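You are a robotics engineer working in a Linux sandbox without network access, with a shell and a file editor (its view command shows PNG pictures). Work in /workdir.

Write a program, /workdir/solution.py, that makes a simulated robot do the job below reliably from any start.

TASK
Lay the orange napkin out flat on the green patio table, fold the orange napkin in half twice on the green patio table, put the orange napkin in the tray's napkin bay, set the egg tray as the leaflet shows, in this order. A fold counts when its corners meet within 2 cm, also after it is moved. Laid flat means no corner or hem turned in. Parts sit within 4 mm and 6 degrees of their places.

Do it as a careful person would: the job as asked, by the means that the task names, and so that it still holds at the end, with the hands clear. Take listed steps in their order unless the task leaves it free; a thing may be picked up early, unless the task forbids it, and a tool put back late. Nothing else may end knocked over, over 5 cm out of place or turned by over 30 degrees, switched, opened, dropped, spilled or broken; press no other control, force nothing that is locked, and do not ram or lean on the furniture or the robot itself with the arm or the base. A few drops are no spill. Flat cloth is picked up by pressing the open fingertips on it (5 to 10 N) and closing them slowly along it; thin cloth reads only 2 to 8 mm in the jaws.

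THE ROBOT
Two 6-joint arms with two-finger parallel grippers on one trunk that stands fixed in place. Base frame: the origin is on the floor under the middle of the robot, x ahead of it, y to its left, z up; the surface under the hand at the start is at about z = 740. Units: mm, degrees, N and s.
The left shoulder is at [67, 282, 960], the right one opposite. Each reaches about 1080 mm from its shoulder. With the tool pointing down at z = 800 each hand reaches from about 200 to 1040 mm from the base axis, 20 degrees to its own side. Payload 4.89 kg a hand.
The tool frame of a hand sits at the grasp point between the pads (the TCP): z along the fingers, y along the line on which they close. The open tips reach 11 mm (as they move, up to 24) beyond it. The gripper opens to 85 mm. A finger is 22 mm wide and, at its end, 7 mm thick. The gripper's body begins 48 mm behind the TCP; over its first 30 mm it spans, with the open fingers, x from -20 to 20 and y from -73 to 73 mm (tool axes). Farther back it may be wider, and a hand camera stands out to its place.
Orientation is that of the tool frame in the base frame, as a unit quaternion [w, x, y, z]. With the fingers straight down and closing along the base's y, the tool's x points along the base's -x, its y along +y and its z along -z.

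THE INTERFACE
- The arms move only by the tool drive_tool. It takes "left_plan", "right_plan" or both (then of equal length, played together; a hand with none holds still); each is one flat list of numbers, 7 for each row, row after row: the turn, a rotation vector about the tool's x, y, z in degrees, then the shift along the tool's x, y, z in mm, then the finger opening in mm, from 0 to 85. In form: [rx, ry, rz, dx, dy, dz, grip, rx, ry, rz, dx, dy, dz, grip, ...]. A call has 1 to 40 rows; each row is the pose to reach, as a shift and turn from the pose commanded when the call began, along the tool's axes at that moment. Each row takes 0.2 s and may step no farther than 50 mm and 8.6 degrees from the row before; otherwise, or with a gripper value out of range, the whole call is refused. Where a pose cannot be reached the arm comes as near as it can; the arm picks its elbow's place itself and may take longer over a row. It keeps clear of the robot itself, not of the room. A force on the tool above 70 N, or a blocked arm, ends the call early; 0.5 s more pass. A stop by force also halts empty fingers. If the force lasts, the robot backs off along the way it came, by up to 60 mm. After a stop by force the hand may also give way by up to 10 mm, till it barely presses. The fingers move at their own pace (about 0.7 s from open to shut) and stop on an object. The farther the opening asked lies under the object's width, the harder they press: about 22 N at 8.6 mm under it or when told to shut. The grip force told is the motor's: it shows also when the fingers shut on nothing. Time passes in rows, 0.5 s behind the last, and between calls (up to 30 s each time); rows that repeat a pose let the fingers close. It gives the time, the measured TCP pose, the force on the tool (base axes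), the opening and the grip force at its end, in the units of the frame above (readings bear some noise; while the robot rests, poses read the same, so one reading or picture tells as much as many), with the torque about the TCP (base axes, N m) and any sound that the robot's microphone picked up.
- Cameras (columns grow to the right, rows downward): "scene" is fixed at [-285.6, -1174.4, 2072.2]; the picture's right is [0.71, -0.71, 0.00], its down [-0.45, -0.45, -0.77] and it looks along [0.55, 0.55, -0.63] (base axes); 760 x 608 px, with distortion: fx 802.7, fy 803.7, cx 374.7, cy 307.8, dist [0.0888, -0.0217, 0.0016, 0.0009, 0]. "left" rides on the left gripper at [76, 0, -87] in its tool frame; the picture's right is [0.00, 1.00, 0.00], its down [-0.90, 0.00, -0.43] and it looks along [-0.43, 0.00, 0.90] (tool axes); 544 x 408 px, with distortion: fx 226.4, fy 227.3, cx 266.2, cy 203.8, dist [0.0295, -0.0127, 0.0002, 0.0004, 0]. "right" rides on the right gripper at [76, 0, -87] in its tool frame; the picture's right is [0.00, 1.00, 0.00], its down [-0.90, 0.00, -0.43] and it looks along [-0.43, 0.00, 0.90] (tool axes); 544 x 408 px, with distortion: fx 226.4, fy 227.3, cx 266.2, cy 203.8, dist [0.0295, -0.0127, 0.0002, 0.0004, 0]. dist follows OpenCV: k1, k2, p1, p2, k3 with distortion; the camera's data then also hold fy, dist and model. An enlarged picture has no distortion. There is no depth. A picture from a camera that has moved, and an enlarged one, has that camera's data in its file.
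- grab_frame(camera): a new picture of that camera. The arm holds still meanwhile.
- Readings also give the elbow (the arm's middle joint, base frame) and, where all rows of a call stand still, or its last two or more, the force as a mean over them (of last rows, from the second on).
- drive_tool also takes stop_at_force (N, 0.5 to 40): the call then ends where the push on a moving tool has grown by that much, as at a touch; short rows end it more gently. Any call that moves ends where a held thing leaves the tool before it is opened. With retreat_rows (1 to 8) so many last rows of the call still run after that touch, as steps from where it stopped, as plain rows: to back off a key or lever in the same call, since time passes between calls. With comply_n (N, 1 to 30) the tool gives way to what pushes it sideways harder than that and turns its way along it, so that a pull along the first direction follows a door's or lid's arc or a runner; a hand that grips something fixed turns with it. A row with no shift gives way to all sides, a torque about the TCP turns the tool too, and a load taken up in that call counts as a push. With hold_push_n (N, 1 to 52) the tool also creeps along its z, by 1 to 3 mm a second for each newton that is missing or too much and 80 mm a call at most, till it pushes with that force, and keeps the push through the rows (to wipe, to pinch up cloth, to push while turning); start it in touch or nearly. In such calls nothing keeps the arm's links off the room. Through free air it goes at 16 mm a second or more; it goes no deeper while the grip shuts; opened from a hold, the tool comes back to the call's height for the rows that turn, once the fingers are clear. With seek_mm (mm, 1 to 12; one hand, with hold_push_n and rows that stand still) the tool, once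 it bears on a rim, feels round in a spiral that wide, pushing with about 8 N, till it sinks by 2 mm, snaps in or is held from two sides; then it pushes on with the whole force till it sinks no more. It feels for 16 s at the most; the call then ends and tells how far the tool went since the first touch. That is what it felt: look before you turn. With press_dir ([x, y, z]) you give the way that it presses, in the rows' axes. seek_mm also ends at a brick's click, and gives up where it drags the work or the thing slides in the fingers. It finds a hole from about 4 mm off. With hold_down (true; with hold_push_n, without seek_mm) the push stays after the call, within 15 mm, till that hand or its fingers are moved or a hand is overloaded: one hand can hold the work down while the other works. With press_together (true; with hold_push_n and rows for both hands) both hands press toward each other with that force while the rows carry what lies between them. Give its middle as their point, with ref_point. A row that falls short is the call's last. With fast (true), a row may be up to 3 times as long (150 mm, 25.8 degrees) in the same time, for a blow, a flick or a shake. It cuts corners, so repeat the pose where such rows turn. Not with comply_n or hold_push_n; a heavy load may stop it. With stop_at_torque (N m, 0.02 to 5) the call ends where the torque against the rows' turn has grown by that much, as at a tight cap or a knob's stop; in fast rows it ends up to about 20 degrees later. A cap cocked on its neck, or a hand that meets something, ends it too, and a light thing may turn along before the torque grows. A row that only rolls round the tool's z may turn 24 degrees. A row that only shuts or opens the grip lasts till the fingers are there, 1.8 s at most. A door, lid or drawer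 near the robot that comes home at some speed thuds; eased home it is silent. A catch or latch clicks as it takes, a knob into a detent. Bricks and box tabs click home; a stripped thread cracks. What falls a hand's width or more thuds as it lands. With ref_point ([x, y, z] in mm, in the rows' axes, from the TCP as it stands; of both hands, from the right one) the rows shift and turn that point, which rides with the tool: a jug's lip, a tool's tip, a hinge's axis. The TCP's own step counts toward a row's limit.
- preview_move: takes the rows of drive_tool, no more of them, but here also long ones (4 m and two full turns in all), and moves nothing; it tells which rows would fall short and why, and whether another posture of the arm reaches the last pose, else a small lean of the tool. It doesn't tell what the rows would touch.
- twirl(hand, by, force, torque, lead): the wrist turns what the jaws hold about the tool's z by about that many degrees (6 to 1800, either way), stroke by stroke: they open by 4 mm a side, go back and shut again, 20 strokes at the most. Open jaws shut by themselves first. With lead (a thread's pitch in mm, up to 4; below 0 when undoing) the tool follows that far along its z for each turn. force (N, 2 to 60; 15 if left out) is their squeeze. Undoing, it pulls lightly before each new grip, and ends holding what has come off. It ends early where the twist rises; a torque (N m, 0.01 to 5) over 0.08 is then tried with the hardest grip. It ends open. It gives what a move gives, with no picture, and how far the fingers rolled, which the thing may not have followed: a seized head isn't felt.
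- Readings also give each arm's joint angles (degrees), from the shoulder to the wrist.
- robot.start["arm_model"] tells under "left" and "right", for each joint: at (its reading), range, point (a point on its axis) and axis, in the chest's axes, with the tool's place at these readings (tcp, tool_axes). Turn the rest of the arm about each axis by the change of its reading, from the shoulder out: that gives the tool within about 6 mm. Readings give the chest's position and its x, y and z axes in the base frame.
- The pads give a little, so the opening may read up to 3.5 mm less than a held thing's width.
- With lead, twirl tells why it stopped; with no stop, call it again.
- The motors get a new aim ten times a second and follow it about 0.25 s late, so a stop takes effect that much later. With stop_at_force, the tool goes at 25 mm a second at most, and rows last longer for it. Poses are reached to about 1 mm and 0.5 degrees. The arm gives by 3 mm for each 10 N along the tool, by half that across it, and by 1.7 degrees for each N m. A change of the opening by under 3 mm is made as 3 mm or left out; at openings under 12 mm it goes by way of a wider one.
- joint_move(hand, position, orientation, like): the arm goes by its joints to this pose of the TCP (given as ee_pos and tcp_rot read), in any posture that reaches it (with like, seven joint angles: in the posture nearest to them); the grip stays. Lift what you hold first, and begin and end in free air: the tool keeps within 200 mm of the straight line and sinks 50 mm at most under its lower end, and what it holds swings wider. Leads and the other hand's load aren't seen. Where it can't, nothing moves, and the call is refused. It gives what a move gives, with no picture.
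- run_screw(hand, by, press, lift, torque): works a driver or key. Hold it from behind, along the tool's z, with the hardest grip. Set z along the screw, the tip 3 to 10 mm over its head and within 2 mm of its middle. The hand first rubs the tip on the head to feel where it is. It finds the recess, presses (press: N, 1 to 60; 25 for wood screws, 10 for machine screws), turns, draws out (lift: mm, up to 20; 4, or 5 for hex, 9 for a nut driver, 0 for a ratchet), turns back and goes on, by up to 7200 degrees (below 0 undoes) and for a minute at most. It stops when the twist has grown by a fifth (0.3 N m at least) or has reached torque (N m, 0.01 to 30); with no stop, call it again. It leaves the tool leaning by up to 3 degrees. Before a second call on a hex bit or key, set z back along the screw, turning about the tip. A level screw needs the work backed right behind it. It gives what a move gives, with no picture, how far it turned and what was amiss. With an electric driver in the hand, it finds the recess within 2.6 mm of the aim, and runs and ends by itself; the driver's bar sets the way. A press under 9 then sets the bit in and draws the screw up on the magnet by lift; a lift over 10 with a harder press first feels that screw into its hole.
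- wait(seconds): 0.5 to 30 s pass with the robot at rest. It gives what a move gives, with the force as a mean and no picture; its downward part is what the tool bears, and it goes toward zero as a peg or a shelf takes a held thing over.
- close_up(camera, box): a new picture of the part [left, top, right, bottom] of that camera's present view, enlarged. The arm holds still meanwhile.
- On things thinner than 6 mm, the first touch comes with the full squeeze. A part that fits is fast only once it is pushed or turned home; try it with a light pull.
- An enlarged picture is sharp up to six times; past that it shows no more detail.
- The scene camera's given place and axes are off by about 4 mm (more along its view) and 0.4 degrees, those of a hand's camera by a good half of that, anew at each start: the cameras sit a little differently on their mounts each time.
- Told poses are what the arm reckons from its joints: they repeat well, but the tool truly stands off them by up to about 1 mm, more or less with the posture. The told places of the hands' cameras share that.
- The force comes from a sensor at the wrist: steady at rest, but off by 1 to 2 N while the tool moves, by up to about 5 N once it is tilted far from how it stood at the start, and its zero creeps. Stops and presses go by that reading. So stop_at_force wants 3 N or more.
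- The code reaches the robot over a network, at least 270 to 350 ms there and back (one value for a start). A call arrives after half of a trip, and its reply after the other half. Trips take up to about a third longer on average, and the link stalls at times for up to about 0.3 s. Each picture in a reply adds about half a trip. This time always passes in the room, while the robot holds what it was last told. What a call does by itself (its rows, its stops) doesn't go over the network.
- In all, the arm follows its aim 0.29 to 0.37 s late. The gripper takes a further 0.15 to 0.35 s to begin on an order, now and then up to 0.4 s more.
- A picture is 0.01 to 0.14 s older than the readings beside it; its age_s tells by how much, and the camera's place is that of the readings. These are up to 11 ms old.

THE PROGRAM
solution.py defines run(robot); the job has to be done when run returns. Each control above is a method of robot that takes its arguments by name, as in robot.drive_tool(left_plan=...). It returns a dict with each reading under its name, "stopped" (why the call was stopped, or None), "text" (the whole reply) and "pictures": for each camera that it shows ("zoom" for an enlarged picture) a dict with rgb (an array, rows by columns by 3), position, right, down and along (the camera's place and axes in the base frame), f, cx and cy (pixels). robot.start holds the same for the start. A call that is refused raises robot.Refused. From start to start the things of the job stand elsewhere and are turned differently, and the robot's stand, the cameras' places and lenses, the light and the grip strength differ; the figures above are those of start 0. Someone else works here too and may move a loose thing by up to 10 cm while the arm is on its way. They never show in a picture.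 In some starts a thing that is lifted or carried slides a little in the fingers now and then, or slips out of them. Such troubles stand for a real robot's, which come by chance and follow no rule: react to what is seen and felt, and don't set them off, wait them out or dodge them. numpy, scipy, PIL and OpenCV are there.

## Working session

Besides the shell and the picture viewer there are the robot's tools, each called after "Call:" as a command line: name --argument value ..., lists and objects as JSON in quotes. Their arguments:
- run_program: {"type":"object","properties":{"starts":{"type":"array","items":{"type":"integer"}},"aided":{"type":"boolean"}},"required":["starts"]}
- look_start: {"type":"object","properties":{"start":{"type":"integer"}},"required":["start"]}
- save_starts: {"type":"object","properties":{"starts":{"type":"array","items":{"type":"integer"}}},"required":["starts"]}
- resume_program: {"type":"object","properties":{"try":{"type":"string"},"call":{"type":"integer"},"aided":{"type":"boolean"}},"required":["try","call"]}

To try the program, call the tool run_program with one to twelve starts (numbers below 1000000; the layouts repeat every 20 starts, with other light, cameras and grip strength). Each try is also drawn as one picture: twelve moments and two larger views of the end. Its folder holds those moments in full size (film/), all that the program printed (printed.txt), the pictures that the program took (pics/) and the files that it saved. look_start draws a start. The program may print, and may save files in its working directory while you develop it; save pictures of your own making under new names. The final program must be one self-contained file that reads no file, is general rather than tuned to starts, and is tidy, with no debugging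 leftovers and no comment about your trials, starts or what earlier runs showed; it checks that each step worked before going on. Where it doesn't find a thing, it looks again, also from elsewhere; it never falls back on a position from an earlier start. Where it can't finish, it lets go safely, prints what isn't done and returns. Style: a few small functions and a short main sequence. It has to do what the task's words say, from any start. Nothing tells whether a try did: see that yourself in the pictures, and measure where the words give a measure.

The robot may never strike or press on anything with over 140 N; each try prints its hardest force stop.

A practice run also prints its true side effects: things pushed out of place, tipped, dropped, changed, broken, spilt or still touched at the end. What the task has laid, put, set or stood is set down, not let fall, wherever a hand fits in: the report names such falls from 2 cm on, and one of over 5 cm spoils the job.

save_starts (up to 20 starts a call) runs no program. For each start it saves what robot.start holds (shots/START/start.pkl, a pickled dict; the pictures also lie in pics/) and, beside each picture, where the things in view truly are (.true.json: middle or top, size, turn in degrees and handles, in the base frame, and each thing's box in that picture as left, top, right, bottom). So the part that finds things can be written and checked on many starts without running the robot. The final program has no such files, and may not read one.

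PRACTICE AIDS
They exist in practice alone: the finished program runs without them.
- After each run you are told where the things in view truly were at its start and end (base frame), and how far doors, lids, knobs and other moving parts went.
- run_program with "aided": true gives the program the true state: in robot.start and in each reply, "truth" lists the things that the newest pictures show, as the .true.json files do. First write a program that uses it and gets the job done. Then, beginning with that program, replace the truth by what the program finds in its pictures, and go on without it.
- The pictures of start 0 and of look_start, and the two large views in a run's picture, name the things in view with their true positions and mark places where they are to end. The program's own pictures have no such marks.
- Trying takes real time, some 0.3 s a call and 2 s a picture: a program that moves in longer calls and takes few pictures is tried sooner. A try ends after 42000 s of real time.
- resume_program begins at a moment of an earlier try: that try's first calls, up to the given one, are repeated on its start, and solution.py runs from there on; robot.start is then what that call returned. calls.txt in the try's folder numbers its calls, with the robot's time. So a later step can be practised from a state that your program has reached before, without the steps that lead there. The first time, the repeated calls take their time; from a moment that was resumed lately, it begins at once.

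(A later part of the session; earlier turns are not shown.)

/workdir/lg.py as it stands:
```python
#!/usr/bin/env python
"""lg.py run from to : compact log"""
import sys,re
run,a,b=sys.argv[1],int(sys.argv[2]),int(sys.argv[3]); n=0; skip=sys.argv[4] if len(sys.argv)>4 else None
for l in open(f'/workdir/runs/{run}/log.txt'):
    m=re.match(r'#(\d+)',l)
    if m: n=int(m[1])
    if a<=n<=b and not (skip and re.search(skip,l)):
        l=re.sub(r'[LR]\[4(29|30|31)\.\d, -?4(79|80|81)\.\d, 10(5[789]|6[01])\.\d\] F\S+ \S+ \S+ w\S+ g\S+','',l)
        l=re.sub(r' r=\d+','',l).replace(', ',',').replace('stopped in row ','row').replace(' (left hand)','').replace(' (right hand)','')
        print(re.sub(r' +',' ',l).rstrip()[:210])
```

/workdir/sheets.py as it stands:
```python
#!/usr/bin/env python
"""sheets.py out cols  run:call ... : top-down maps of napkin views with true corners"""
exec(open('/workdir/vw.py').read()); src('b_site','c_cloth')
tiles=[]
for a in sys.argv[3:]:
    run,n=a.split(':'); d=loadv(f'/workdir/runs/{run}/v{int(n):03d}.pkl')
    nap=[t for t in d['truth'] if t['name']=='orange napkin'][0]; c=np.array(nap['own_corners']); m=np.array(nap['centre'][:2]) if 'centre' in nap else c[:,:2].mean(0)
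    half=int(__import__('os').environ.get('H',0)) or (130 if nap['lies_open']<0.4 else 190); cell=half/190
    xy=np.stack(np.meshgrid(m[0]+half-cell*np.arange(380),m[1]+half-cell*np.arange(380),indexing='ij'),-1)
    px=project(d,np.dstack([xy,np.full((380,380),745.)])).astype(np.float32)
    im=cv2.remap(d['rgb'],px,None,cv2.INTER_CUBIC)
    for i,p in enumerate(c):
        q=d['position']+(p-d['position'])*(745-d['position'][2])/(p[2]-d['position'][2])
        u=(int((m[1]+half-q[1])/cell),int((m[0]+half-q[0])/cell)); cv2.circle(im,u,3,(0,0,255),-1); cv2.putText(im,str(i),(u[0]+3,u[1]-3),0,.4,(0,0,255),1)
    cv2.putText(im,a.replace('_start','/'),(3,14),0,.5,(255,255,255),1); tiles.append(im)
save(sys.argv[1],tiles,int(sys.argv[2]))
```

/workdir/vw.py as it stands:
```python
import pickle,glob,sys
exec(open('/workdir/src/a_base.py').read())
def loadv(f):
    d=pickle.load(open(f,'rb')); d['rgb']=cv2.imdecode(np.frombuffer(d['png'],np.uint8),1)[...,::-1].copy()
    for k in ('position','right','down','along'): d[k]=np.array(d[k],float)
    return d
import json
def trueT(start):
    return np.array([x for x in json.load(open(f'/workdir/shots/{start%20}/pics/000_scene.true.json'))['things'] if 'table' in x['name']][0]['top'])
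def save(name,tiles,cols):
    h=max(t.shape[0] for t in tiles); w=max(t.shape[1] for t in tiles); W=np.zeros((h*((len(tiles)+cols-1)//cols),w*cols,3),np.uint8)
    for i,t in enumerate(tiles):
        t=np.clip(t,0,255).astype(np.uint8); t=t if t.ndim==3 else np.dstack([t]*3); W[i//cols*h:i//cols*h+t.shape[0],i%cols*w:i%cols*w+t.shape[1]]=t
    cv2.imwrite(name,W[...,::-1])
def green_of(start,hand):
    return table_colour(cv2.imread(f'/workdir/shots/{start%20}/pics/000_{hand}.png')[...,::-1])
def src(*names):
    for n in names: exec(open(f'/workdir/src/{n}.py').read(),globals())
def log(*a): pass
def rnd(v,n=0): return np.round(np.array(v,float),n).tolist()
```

View /workdir/v/a.png

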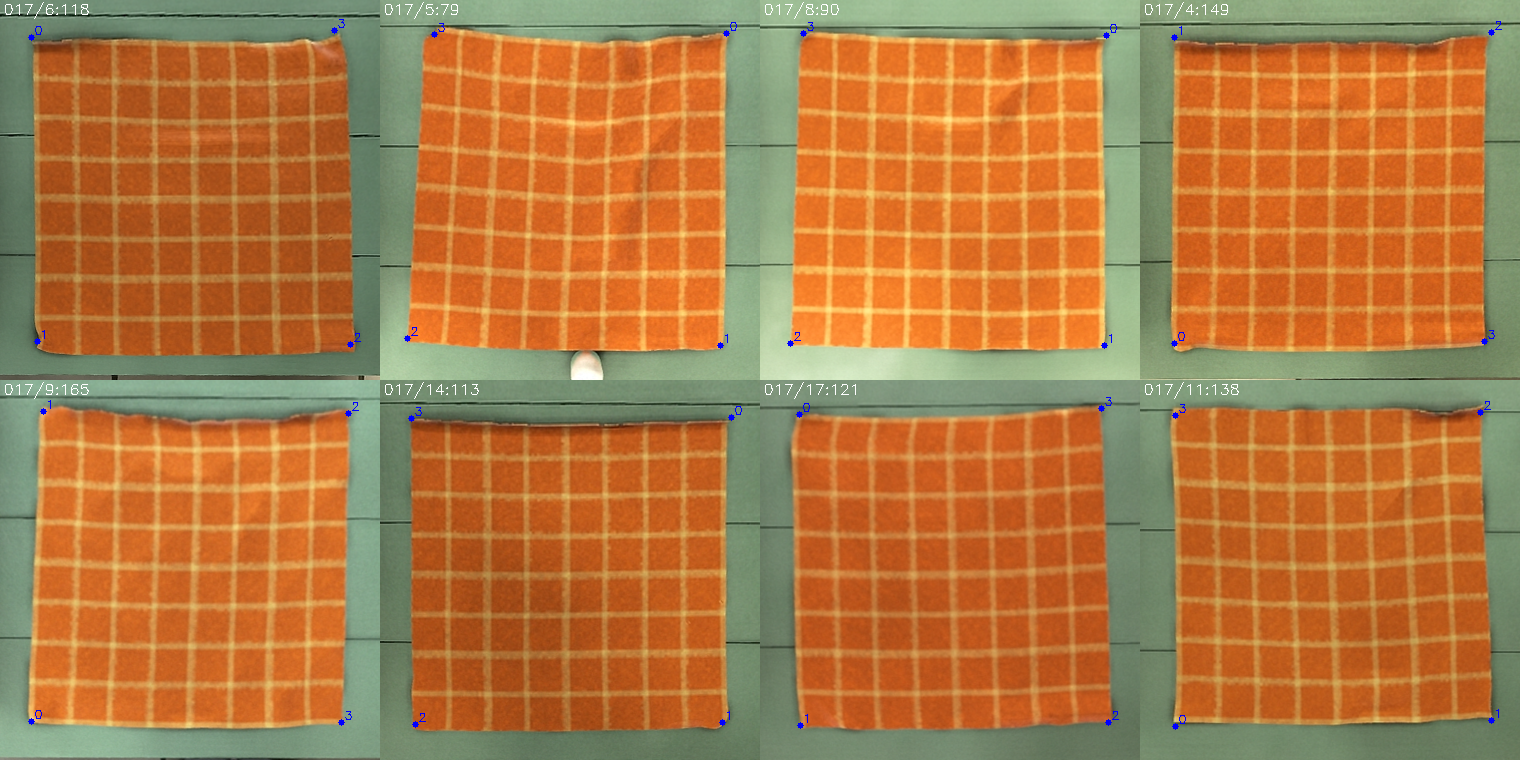

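```bash
cd /workdir && ./lg.py 017_start4 149 163 "let_go|release|see_napkin t=" | cut -c1-200; ./lg.py 017_start8 240 254 "let_go|release|see_napkin t=" | cut -c1-200; H=190 ./sheets.py v/a.png 4 017_start4:149 017_start4:163 017_start8:240 017_start8:254
```

```text
#149 see_napkin close_up [[502,241,741],[807,237,752],[813,-76,749],[504,-72,741]] 0.98 753.0
 sheet [317,318] area 0.974 gap 9 blunt 5 turn 0 [[501,-73],[497,244],[814,-74],[808,240]]
#150 pinch t=402.8 L[800.2,224.7,799.5] F[0.2,0.1,0.1] w36.4 g0.2 R[803.9,-57.9,797.2] F[-0.4,-0.1,0.2] w35.7 g0.0
#151 pinch t=405.0 L[799.8,224.1,770.9] F[0.4,-0.2,0.4] w36.0 g0.1 R[805.9,-58.0,771.6] F[-0.6,0.2,0.0] w35.7 g0.1
#152 pinch t=406.7 L[800.7,223.4,763.5] F[-0.5,0.4,1.8] w36.4 g0.5 STOP row4: touch
#153 pinch t=408.5 R[805.9,-58.2,764.0] F[-0.5,0.2,0.8] w35.7 g0.5 STOP row4: touch
#154 pinch t=411.2 L[783.6,223.4,764.3] F[2.3,-0.5,7.6] w3.8 g2.9 R[789.6,-58.1,765.3] F[1.2,0.9,6.3] w4.9 g3.6
#155 pinch t=412.8 L[783.6,223.4,764.3] F[2.3,-0.3,7.7] w3.8 g3.0 R[789.6,-58.1,765.3] F[1.3,0.9,6.4] w4.9 g3.0
#156 turn_over t=419.4 L[493.6,227.4,767.9] F[-0.3,0.6,1.1] w1.8 g23.9 R[497.6,-55.7,766.8] F[-0.6,0.0,0.8] w1.8 g24.3
#157 SNAP grab_frame [[481,241,741],[502,242,758],[509,-67,752],[521,-68,741]] 0.48 762.0
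#158 slip_off t=421.5 L[493.5,227.3,768.1] F[-0.4,0.0,1.0] w13.6 g0.0 R[497.1,-56.9,767.2] F[-0.5,0.0,0.8] w13.6 g0.0
#159 slip_off t=423.9 L[475.7,227.6,877.1] F[-0.8,0.4,0.4] w13.6 g0.0 R[479.8,-56.7,876.7] F[-0.3,-0.3,0.4] w13.6 g0.1
#162 bring t=433.0 L[716.7,77.0,1164.0] F[-0.2,0.2,0.2] w85.0 g0.1
#163 see_napkin close_up [[480,242,741],[487,243,748],[505,-68,741],[521,-68,741]] 0.49 753.0
 sheet [158,326] area 0.486 gap 15 blunt 7 turn 6 [[506,-70],[476,247],[663,-54],[625,271]]
#240 see_napkin close_up [[471,-38,750],[461,268,748],[768,285,751],[761,-26,748]] 0.96 753.0
 sheet [316,316] area 0.947 gap 14 blunt 4 turn 3 [[468,-43],[457,271],[770,-26],[768,287]]
#241 pinch t=667.0 L[761.6,270.0,799.7] F[0.5,-0.4,0.2] w36.4 g0.1 R[760.6,-10.4,799.8] F[0.4,0.4,1.1] w35.5 g0.1
#242 pinch t=669.1 L[761.5,270.4,771.0] F[0.3,-0.6,-0.2] w36.4 g0.1 R[760.8,-10.8,771.0] F[0.0,0.2,0.8] w35.5 g0.0
#243 pinch t=670.8 L[761.9,270.4,763.8] F[0.1,-0.7,0.7] w36.8 g0.1 STOP row4: touch
#244 pinch t=672.4 R[760.8,-10.8,764.6] F[0.5,0.5,2.0] w35.5 g0.5 STOP row4: touch
#245 pinch t=675.1 L[744.4,269.4,765.3] F[1.9,0.0,7.2] w6.0 g8.9 R[743.4,-11.6,765.2] F[1.8,0.3,6.3] w2.4 g5.2
#246 pinch t=676.7 L[744.4,269.4,765.3] F[2.0,-0.1,7.6] w6.0 g8.5 R[743.4,-11.6,765.2] F[1.7,0.2,6.6] w2.4 g4.6
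#247 turn_over t=683.4 L[454.1,255.0,768.6] F[-0.8,0.6,-0.2] w1.6 g25.8 R[463.9,-28.0,768.8] F[1.2,0.3,0.3] w2.4 g4.7
#248 SNAP grab_frame [[460,-39,750],[474,267,742],[466,270,752],[470,-45,759]] 0.47 760.0
#249 slip_off t=685.6 L[454.0,254.9,769.0] F[-1.3,0.3,0.1] w13.7 g0.0 R[464.0,-28.0,768.3] F[1.3,0.1,0.9] w13.7 g0.1
#250 slip_off t=687.9 L[437.1,254.5,878.7] F[-0.4,0.3,-0.4] w13.7 g0.0 R[446.0,-29.4,877.4] F[1.4,0.2,0.4] w13.7 g0.0
#253 bring t=696.8 L[695.6,108.4,1160.0] F[0.3,0.2,-0.8] w84.8 g0.1
#254 see_napkin close_up [[456,-41,747],[473,267,742],[455,270,742],[463,-38,745]] 0.5 756.0
 sheet [160,322] area 0.48 gap 13 blunt 6 turn -2 [[449,-44],[454,271],[597,-54],[615,267]]
```

View /workdir/v/a.png

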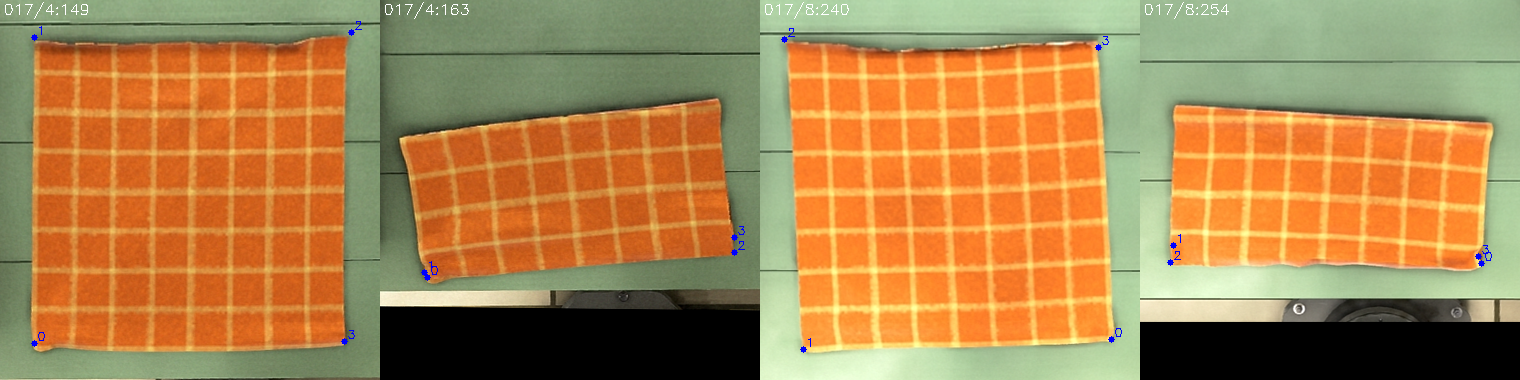

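```bash
cd /workdir && grep -n -B4 -A3 "passed its limit" runs/017_start7/log.txt | cut -c1-330; echo; grep -l "held thing" runs/017*/log.txt; grep -h "held thing" runs/017*/log.txt | cut -c1-260 | head -20; grep -c "out of reach" runs/017*/log.txt | tr '\n' ' '; grep -h "out of reach" runs/017*/log.txt | awk '{print $2}' | sort | uniq -c
```

```text
97-#66 pinch t=161.3 r=498 R[564.5, 161.2, 765.6] F[0.8, -1.8, 5.4] w1.6 g29.7 
98-#67 lay_across t=164.7 r=527 L[530.2, 271.9, 1090.1] F[-1.0, 0.6, 0.4] w1.9 g29.7 R[528.9, -50.8, 1088.2] F[0.4, 0.0, -0.6] w1.6 g30.3 
99-#68 lay_across t=167.9 r=547 L[531.1, 272.6, 1089.8] F[-1.2, 0.0, 0.4] w1.9 g29.6 R[530.5, -91.6, 1089.6] F[-0.1, 0.5, -0.5] w1.6 g29.3 
100-#69 lay_across t=174.3 r=592 L[705.3, 273.2, 771.8] F[-1.0, 0.5, 1.6] w1.9 g29.6 R[704.8, -82.9, 771.7] F[-0.4, 0.5, 0.1] w1.6 g29.9 
101:#70 slide_off t=176.4 r=606 R[705.5, -82.3, 771.7] F[-6.4, 1.6, 2.7] w30.1 g0.0 STOP stopped in row 5 (right hand): the force on the tool passed its limit at 79 N (the readings are from stops so far: 1, the hardest at 79 N
102-#71 see_napkin t=180.2 r=627 R[640.9, 24.7, 1162.2] F[-0.2, 0.0, -0.3] w85.1 g0.1  stops so far: 1, the hardest at 79 N
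103-#72 see_napkin close_up [[496, 63, 741], [711, 237, 750], [506, 148, 741], [710, -77, 747]] 0.47 767.0
104-   neighbour [500, 65] 92 [52, 253] 293

runs/017_start1/log.txt
runs/017_start14/log.txt
runs/017_start15/log.txt
runs/017_start17/log.txt
runs/017_start4/log.txt
runs/017_start6/log.txt
runs/017_start7/log.txt
#240 carry t=718.3 r=3365 R[735.4, -491.4, 865.6] F[-0.7, -1.4, -0.8] w36.5 g0.1 STOP stopped in row 6 (right hand): the held thing left the tool
#345 carry t=982.0 r=3877 L[720.1, 4.3, 875.4] F[0.6, 0.4, 0.2] w34.5 g0.0 STOP stopped in row 5 (left hand): the held thing left the tool
#390 carry t=975.6 r=3078 L[555.3, 290.5, 898.3] F[-1.0, 0.3, 0.7] w19.9 g0.1 STOP stopped in row 6 (left hand): the held thing left the tool
#471 carry t=1259.3 r=4613 L[561.8, -75.4, 870.4] F[0.3, 0.9, -0.9] w18.0 g0.1 STOP stopped in row 4 (left hand): the held thing left the tool
#224 carry t=579.8 r=2604 L[558.6, 106.3, 844.3] F[0.4, -1.3, 0.0] w33.3 g0.0 STOP stopped in row 5 (left hand): the held thing left the tool
#202 lay_tail t=541.2 r=2967 L[738.5, 79.9, 863.3] F[0.0, 0.7, 0.2] w0.0 g16.6 R[430.3, -480.2, 1060.0] F[-0.6, 0.1, -0.4] w85.0 g0.1 STOP stopped in row 4 (left hand): the held thing left the tool
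#270 carry t=723.2 r=3517 L[665.5, 42.7, 834.9] F[-1.0, -0.3, 0.3] w35.9 g0.2 STOP stopped in row 5 (left hand): the held thing left the tool
#110 turn_over t=288.5 r=1150 L[727.5, 270.1, 804.5] F[0.2, 0.2, -0.1] w0.0 g24.2 R[731.0, -13.6, 805.2] F[0.2, 0.5, -0.1] w1.6 g29.7 STOP stopped in row 4 (left hand): the held thing left the tool stops so far: 1, the hardest at 79 N
runs/017_start1/log.txt:0 runs/017_start11/log.txt:0 runs/017_start14/log.txt:0 runs/017_start15/log.txt:0 runs/017_start17/log.txt:0 runs/017_start3/log.txt:0 runs/017_start4/log.txt:0 runs/017_start5/log.txt:0 runs/017_start6/log.txt:0 runs/017_start7/log.txt:0 runs/017_start8/log.txt:0 runs/017_start9/log.txt:0 
```

```bash
cd /workdir && ./lg.py 017_start3 290 332 "bring|move|withdraw|look_down t=" | cut -c1-200 | tail -42
```

```text
#294 pick t=799.7 R[548.1,-401.5,782.3] F[0.8,-0.9,-0.1] w62.3 g0.2
#295 pick t=801.3 R[548.0,-401.5,782.6] F[0.8,-0.8,0.1] w43.2 g26.2
#296 carry t=805.8 R[556.7,-22.9,801.0] F[0.2,-0.2,-0.9] w43.2 g25.3
#297 lower t=809.6 R[556.0,-23.5,782.8] F[-0.3,-0.2,-0.1] w43.2 g25.4 STOP row13: touch
#301 look_down close_up [[653,432,750],[656,420,747],[663,446,747],[655,446,764]] 0.24 775.0
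 TRUE ('honey pot',[558,-24,762],0,-50.0)
 guess honey 0 [557.8,-24.9,742.7,0.0] 0.95 1.0 1.92
 guess honey 90 [567.8,-25.2,740.4,353.9] 0.82 0.27 1.09
 guess honey 90 [548.0,-23.1,741.6,170.6] 0.82 0.26 1.06
#303 look_down close_up [[653,432,750],[656,420,747],[663,446,747],[655,446,764]] 0.24 775.0
 hole middle [560.4,357.6] [-77.8,0.2] 4.5
#304 pick t=827.6 L[555.9,-24.7,825.2] F[-0.6,-0.5,0.2] w63.2 g0.0
#305 pick t=830.6 L[558.3,-25.3,782.3] F[0.3,0.3,0.1] w63.2 g0.0
#306 pick t=832.4 L[558.2,-25.2,782.1] F[-0.1,-0.3,0.3] w43.2 g26.0
#307 carry t=838.0 L[561.1,357.7,803.4] F[-0.3,-0.8,-0.6] w43.2 g25.3
#308 seat t=839.3 L[561.1,357.6,804.1] F[-0.7,-0.6,-0.3] w43.2 g25.1
#309 lower t=843.1 L[560.7,357.6,788.5] F[-0.4,-0.9,0.6] w43.2 g25.4 STOP row11: touch
 lower 0.3 [0.3,0.0]
#313 look_down close_up [[653,432,750],[656,420,747],[663,446,747],[655,446,764]] 0.24 775.0
 TRUE ('honey pot',[561,357,768],0,40.0)
 placed honey [560.9,356.7,749.2] [0.5,-0.9,3.2] 1.0
#315 survey close_up [[653,432,750],[656,420,747],[663,446,747],[655,446,764]] 0.24 775.0
#317 survey close_up [[653,432,750],[656,420,747],[663,446,747],[655,446,764]] 0.24 775.0
#319 look_down close_up [[653,432,750],[656,420,747],[663,446,747],[655,446,764]] 0.24 775.0
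 TRUE ('honey pot lid',[757,-167,756],0,-174.0)
#321 look_down close_up [[653,432,750],[656,420,747],[663,446,747],[655,446,764]] 0.24 775.0
 TRUE ('honey pot lid',[757,-167,756],0,-174.0)
 guess honey 0 [748.8,-203.2,746.0,0.0] 0.39 0.09 0.42
 guess honey 90 [747.7,-214.8,753.1,267.7] 0.36 0.13 0.37
 guess honey 90 [760.3,-204.3,757.8,360.5] 0.36 0.28 0.46
#323 look_down close_up [[653,432,750],[656,420,747],[663,446,747],[655,446,764]] 0.24 775.0
 TRUE ('honey pot lid',[757,-167,756],0,-174.0)
 guess honey 0 [748.1,-213.7,742.4,0.0] 0.37 0.17 0.52
 guess honey 90 [760.6,-212.4,754.1,360.6] 0.35 0.27 0.47
 guess honey 90 [735.6,-213.5,748.3,180.9] 0.35 0.3 0.57
#325 survey close_up [[653,432,750],[656,420,747],[663,446,747],[655,446,764]] 0.24 775.0
#327 survey close_up [[653,432,750],[656,420,747],[663,446,747],[655,446,764]] 0.24 775.0
#329 survey close_up [[653,432,750],[656,420,747],[663,446,747],[655,446,764]] 0.24 775.0
UNFINISHED the lid is not to be seen
#330 leave t=884.1
#332 run close_up [[653,432,750],[656,420,747],[663,446,747],[655,446,764]] 0.24 775.0
END [('egg cup',[-72,-70,768],0),('boiled egg',[-72,69,808],1),('egg cup',[-72,69,768],0),('boiled egg',[-72,-70,808],1),('salt pot',[-7,-676,767],0),('pepper pot',[28,-840,767],0),('honey pot',[-77,-
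```

```bash
cd /workdir && ./lg.py 017_start14 388 440 "bring|move|withdraw|look_down t=|pick t|carry t|seat t" | sed 's/\[\[.*\]\] 0.23 775.0//' | cut -c1-170 | grep -v guess | head -50; ./lg.py 017_start4 468 476 "bring|move" | cut -c1-200; python - <<'EOF'
exec(open('vw.py').read())
fs=['017_start3/v319','017_start3/v321','017_start3/v325','017_start14/v440','017_start4/v476']
import os
fs+= [f[5:-4] for f in sorted(glob.glob('runs/017_start14/v4*.pkl'))[2:5]]
print(fs)
save('v/a.png',[cv2.resize(t,(400,int(400*t.shape[0]/t.shape[1]))) for t in (loadv(f'runs/{f}.pkl')['rgb'] for f in fs)],4)
EOF
```

```text
#394 look_down close_up 
 TRUE ('pepper pot',[557,327,770],67,0.0)
#400 look_down close_up 
 TRUE ('pepper pot',[557,327,770],67,0.0) ('honey pot',[610,357,768],0,-115.0) ('honey pot lid',[610,357,799],0,162.0)
#406 look_down close_up 
 TRUE ('pepper pot',[557,327,770],67,0.0) ('honey pot',[610,357,768],0,-115.0) ('honey pot lid',[610,357,799],0,162.0)
#412 look_down close_up 
 TRUE ('pepper pot',[557,327,770],67,0.0) ('honey pot',[610,357,768],0,-115.0) ('honey pot lid',[610,357,799],0,162.0)
#418 look_down close_up 
 TRUE ('pepper pot',[557,327,770],67,0.0)
#425 look_down close_up 
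 TRUE ('pepper pot',[557,326,770],67,2.0) ('honey pot',[610,357,768],0,-115.0) ('honey pot lid',[610,356,799],0,162.0)
#431 look_down close_up 
 TRUE ('pepper pot',[557,326,770],67,3.0) ('honey pot',[610,357,768],0,-115.0) ('honey pot lid',[610,356,799],0,162.0)
UNFINISHED the pepper could not be picked up
#436 release t=1073.8 L[558.2,331.5,889.8] F[-1.1,0.0,0.1] w39.9 g0.1
#437 release t=1076.8
#438 leave t=1078.1
#440 run close_up 
END [('egg cup',[-72,-69,768],0),('boiled egg',[-72,-69,808],2),('egg cup',[-72,68,768],0),('boiled egg',[-72,68,808],0),('salt pot',[-134,40,773],0),('pepper pot',[-132,
#469 survey close_up [[696,84,741],[585,82,741],[676,4,750],[676,135,747]] 0.21 796.0
#471 look_down close_up [[696,84,741],[585,82,741],[676,4,750],[676,135,747]] 0.21 796.0
 TRUE ('pepper pot',[554,368,773],0,-45.0)
#473 survey close_up [[696,84,741],[585,82,741],[676,4,750],[676,135,747]] 0.21 796.0
UNFINISHED the pepper is not to be seen
#474 leave t=1260.1
#476 run close_up [[696,84,741],[585,82,741],[676,4,750],[676,135,747]] 0.21 796.0
END [('egg cup',[-71,-69,768],0),('boiled egg',[-71,-69,808],1),('egg cup',[-73,68,768],0),('boiled egg',[-73,68,808],0),('salt pot',[-134,39,773],0),('pepper pot',[-134,-40,773],0),('honey pot',[-78,
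['017_start3/v319', '017_start3/v321', '017_start3/v325', '017_start14/v440', '017_start4/v476', '017_start14/v412', '017_start14/v418', '017_start14/v425']
```

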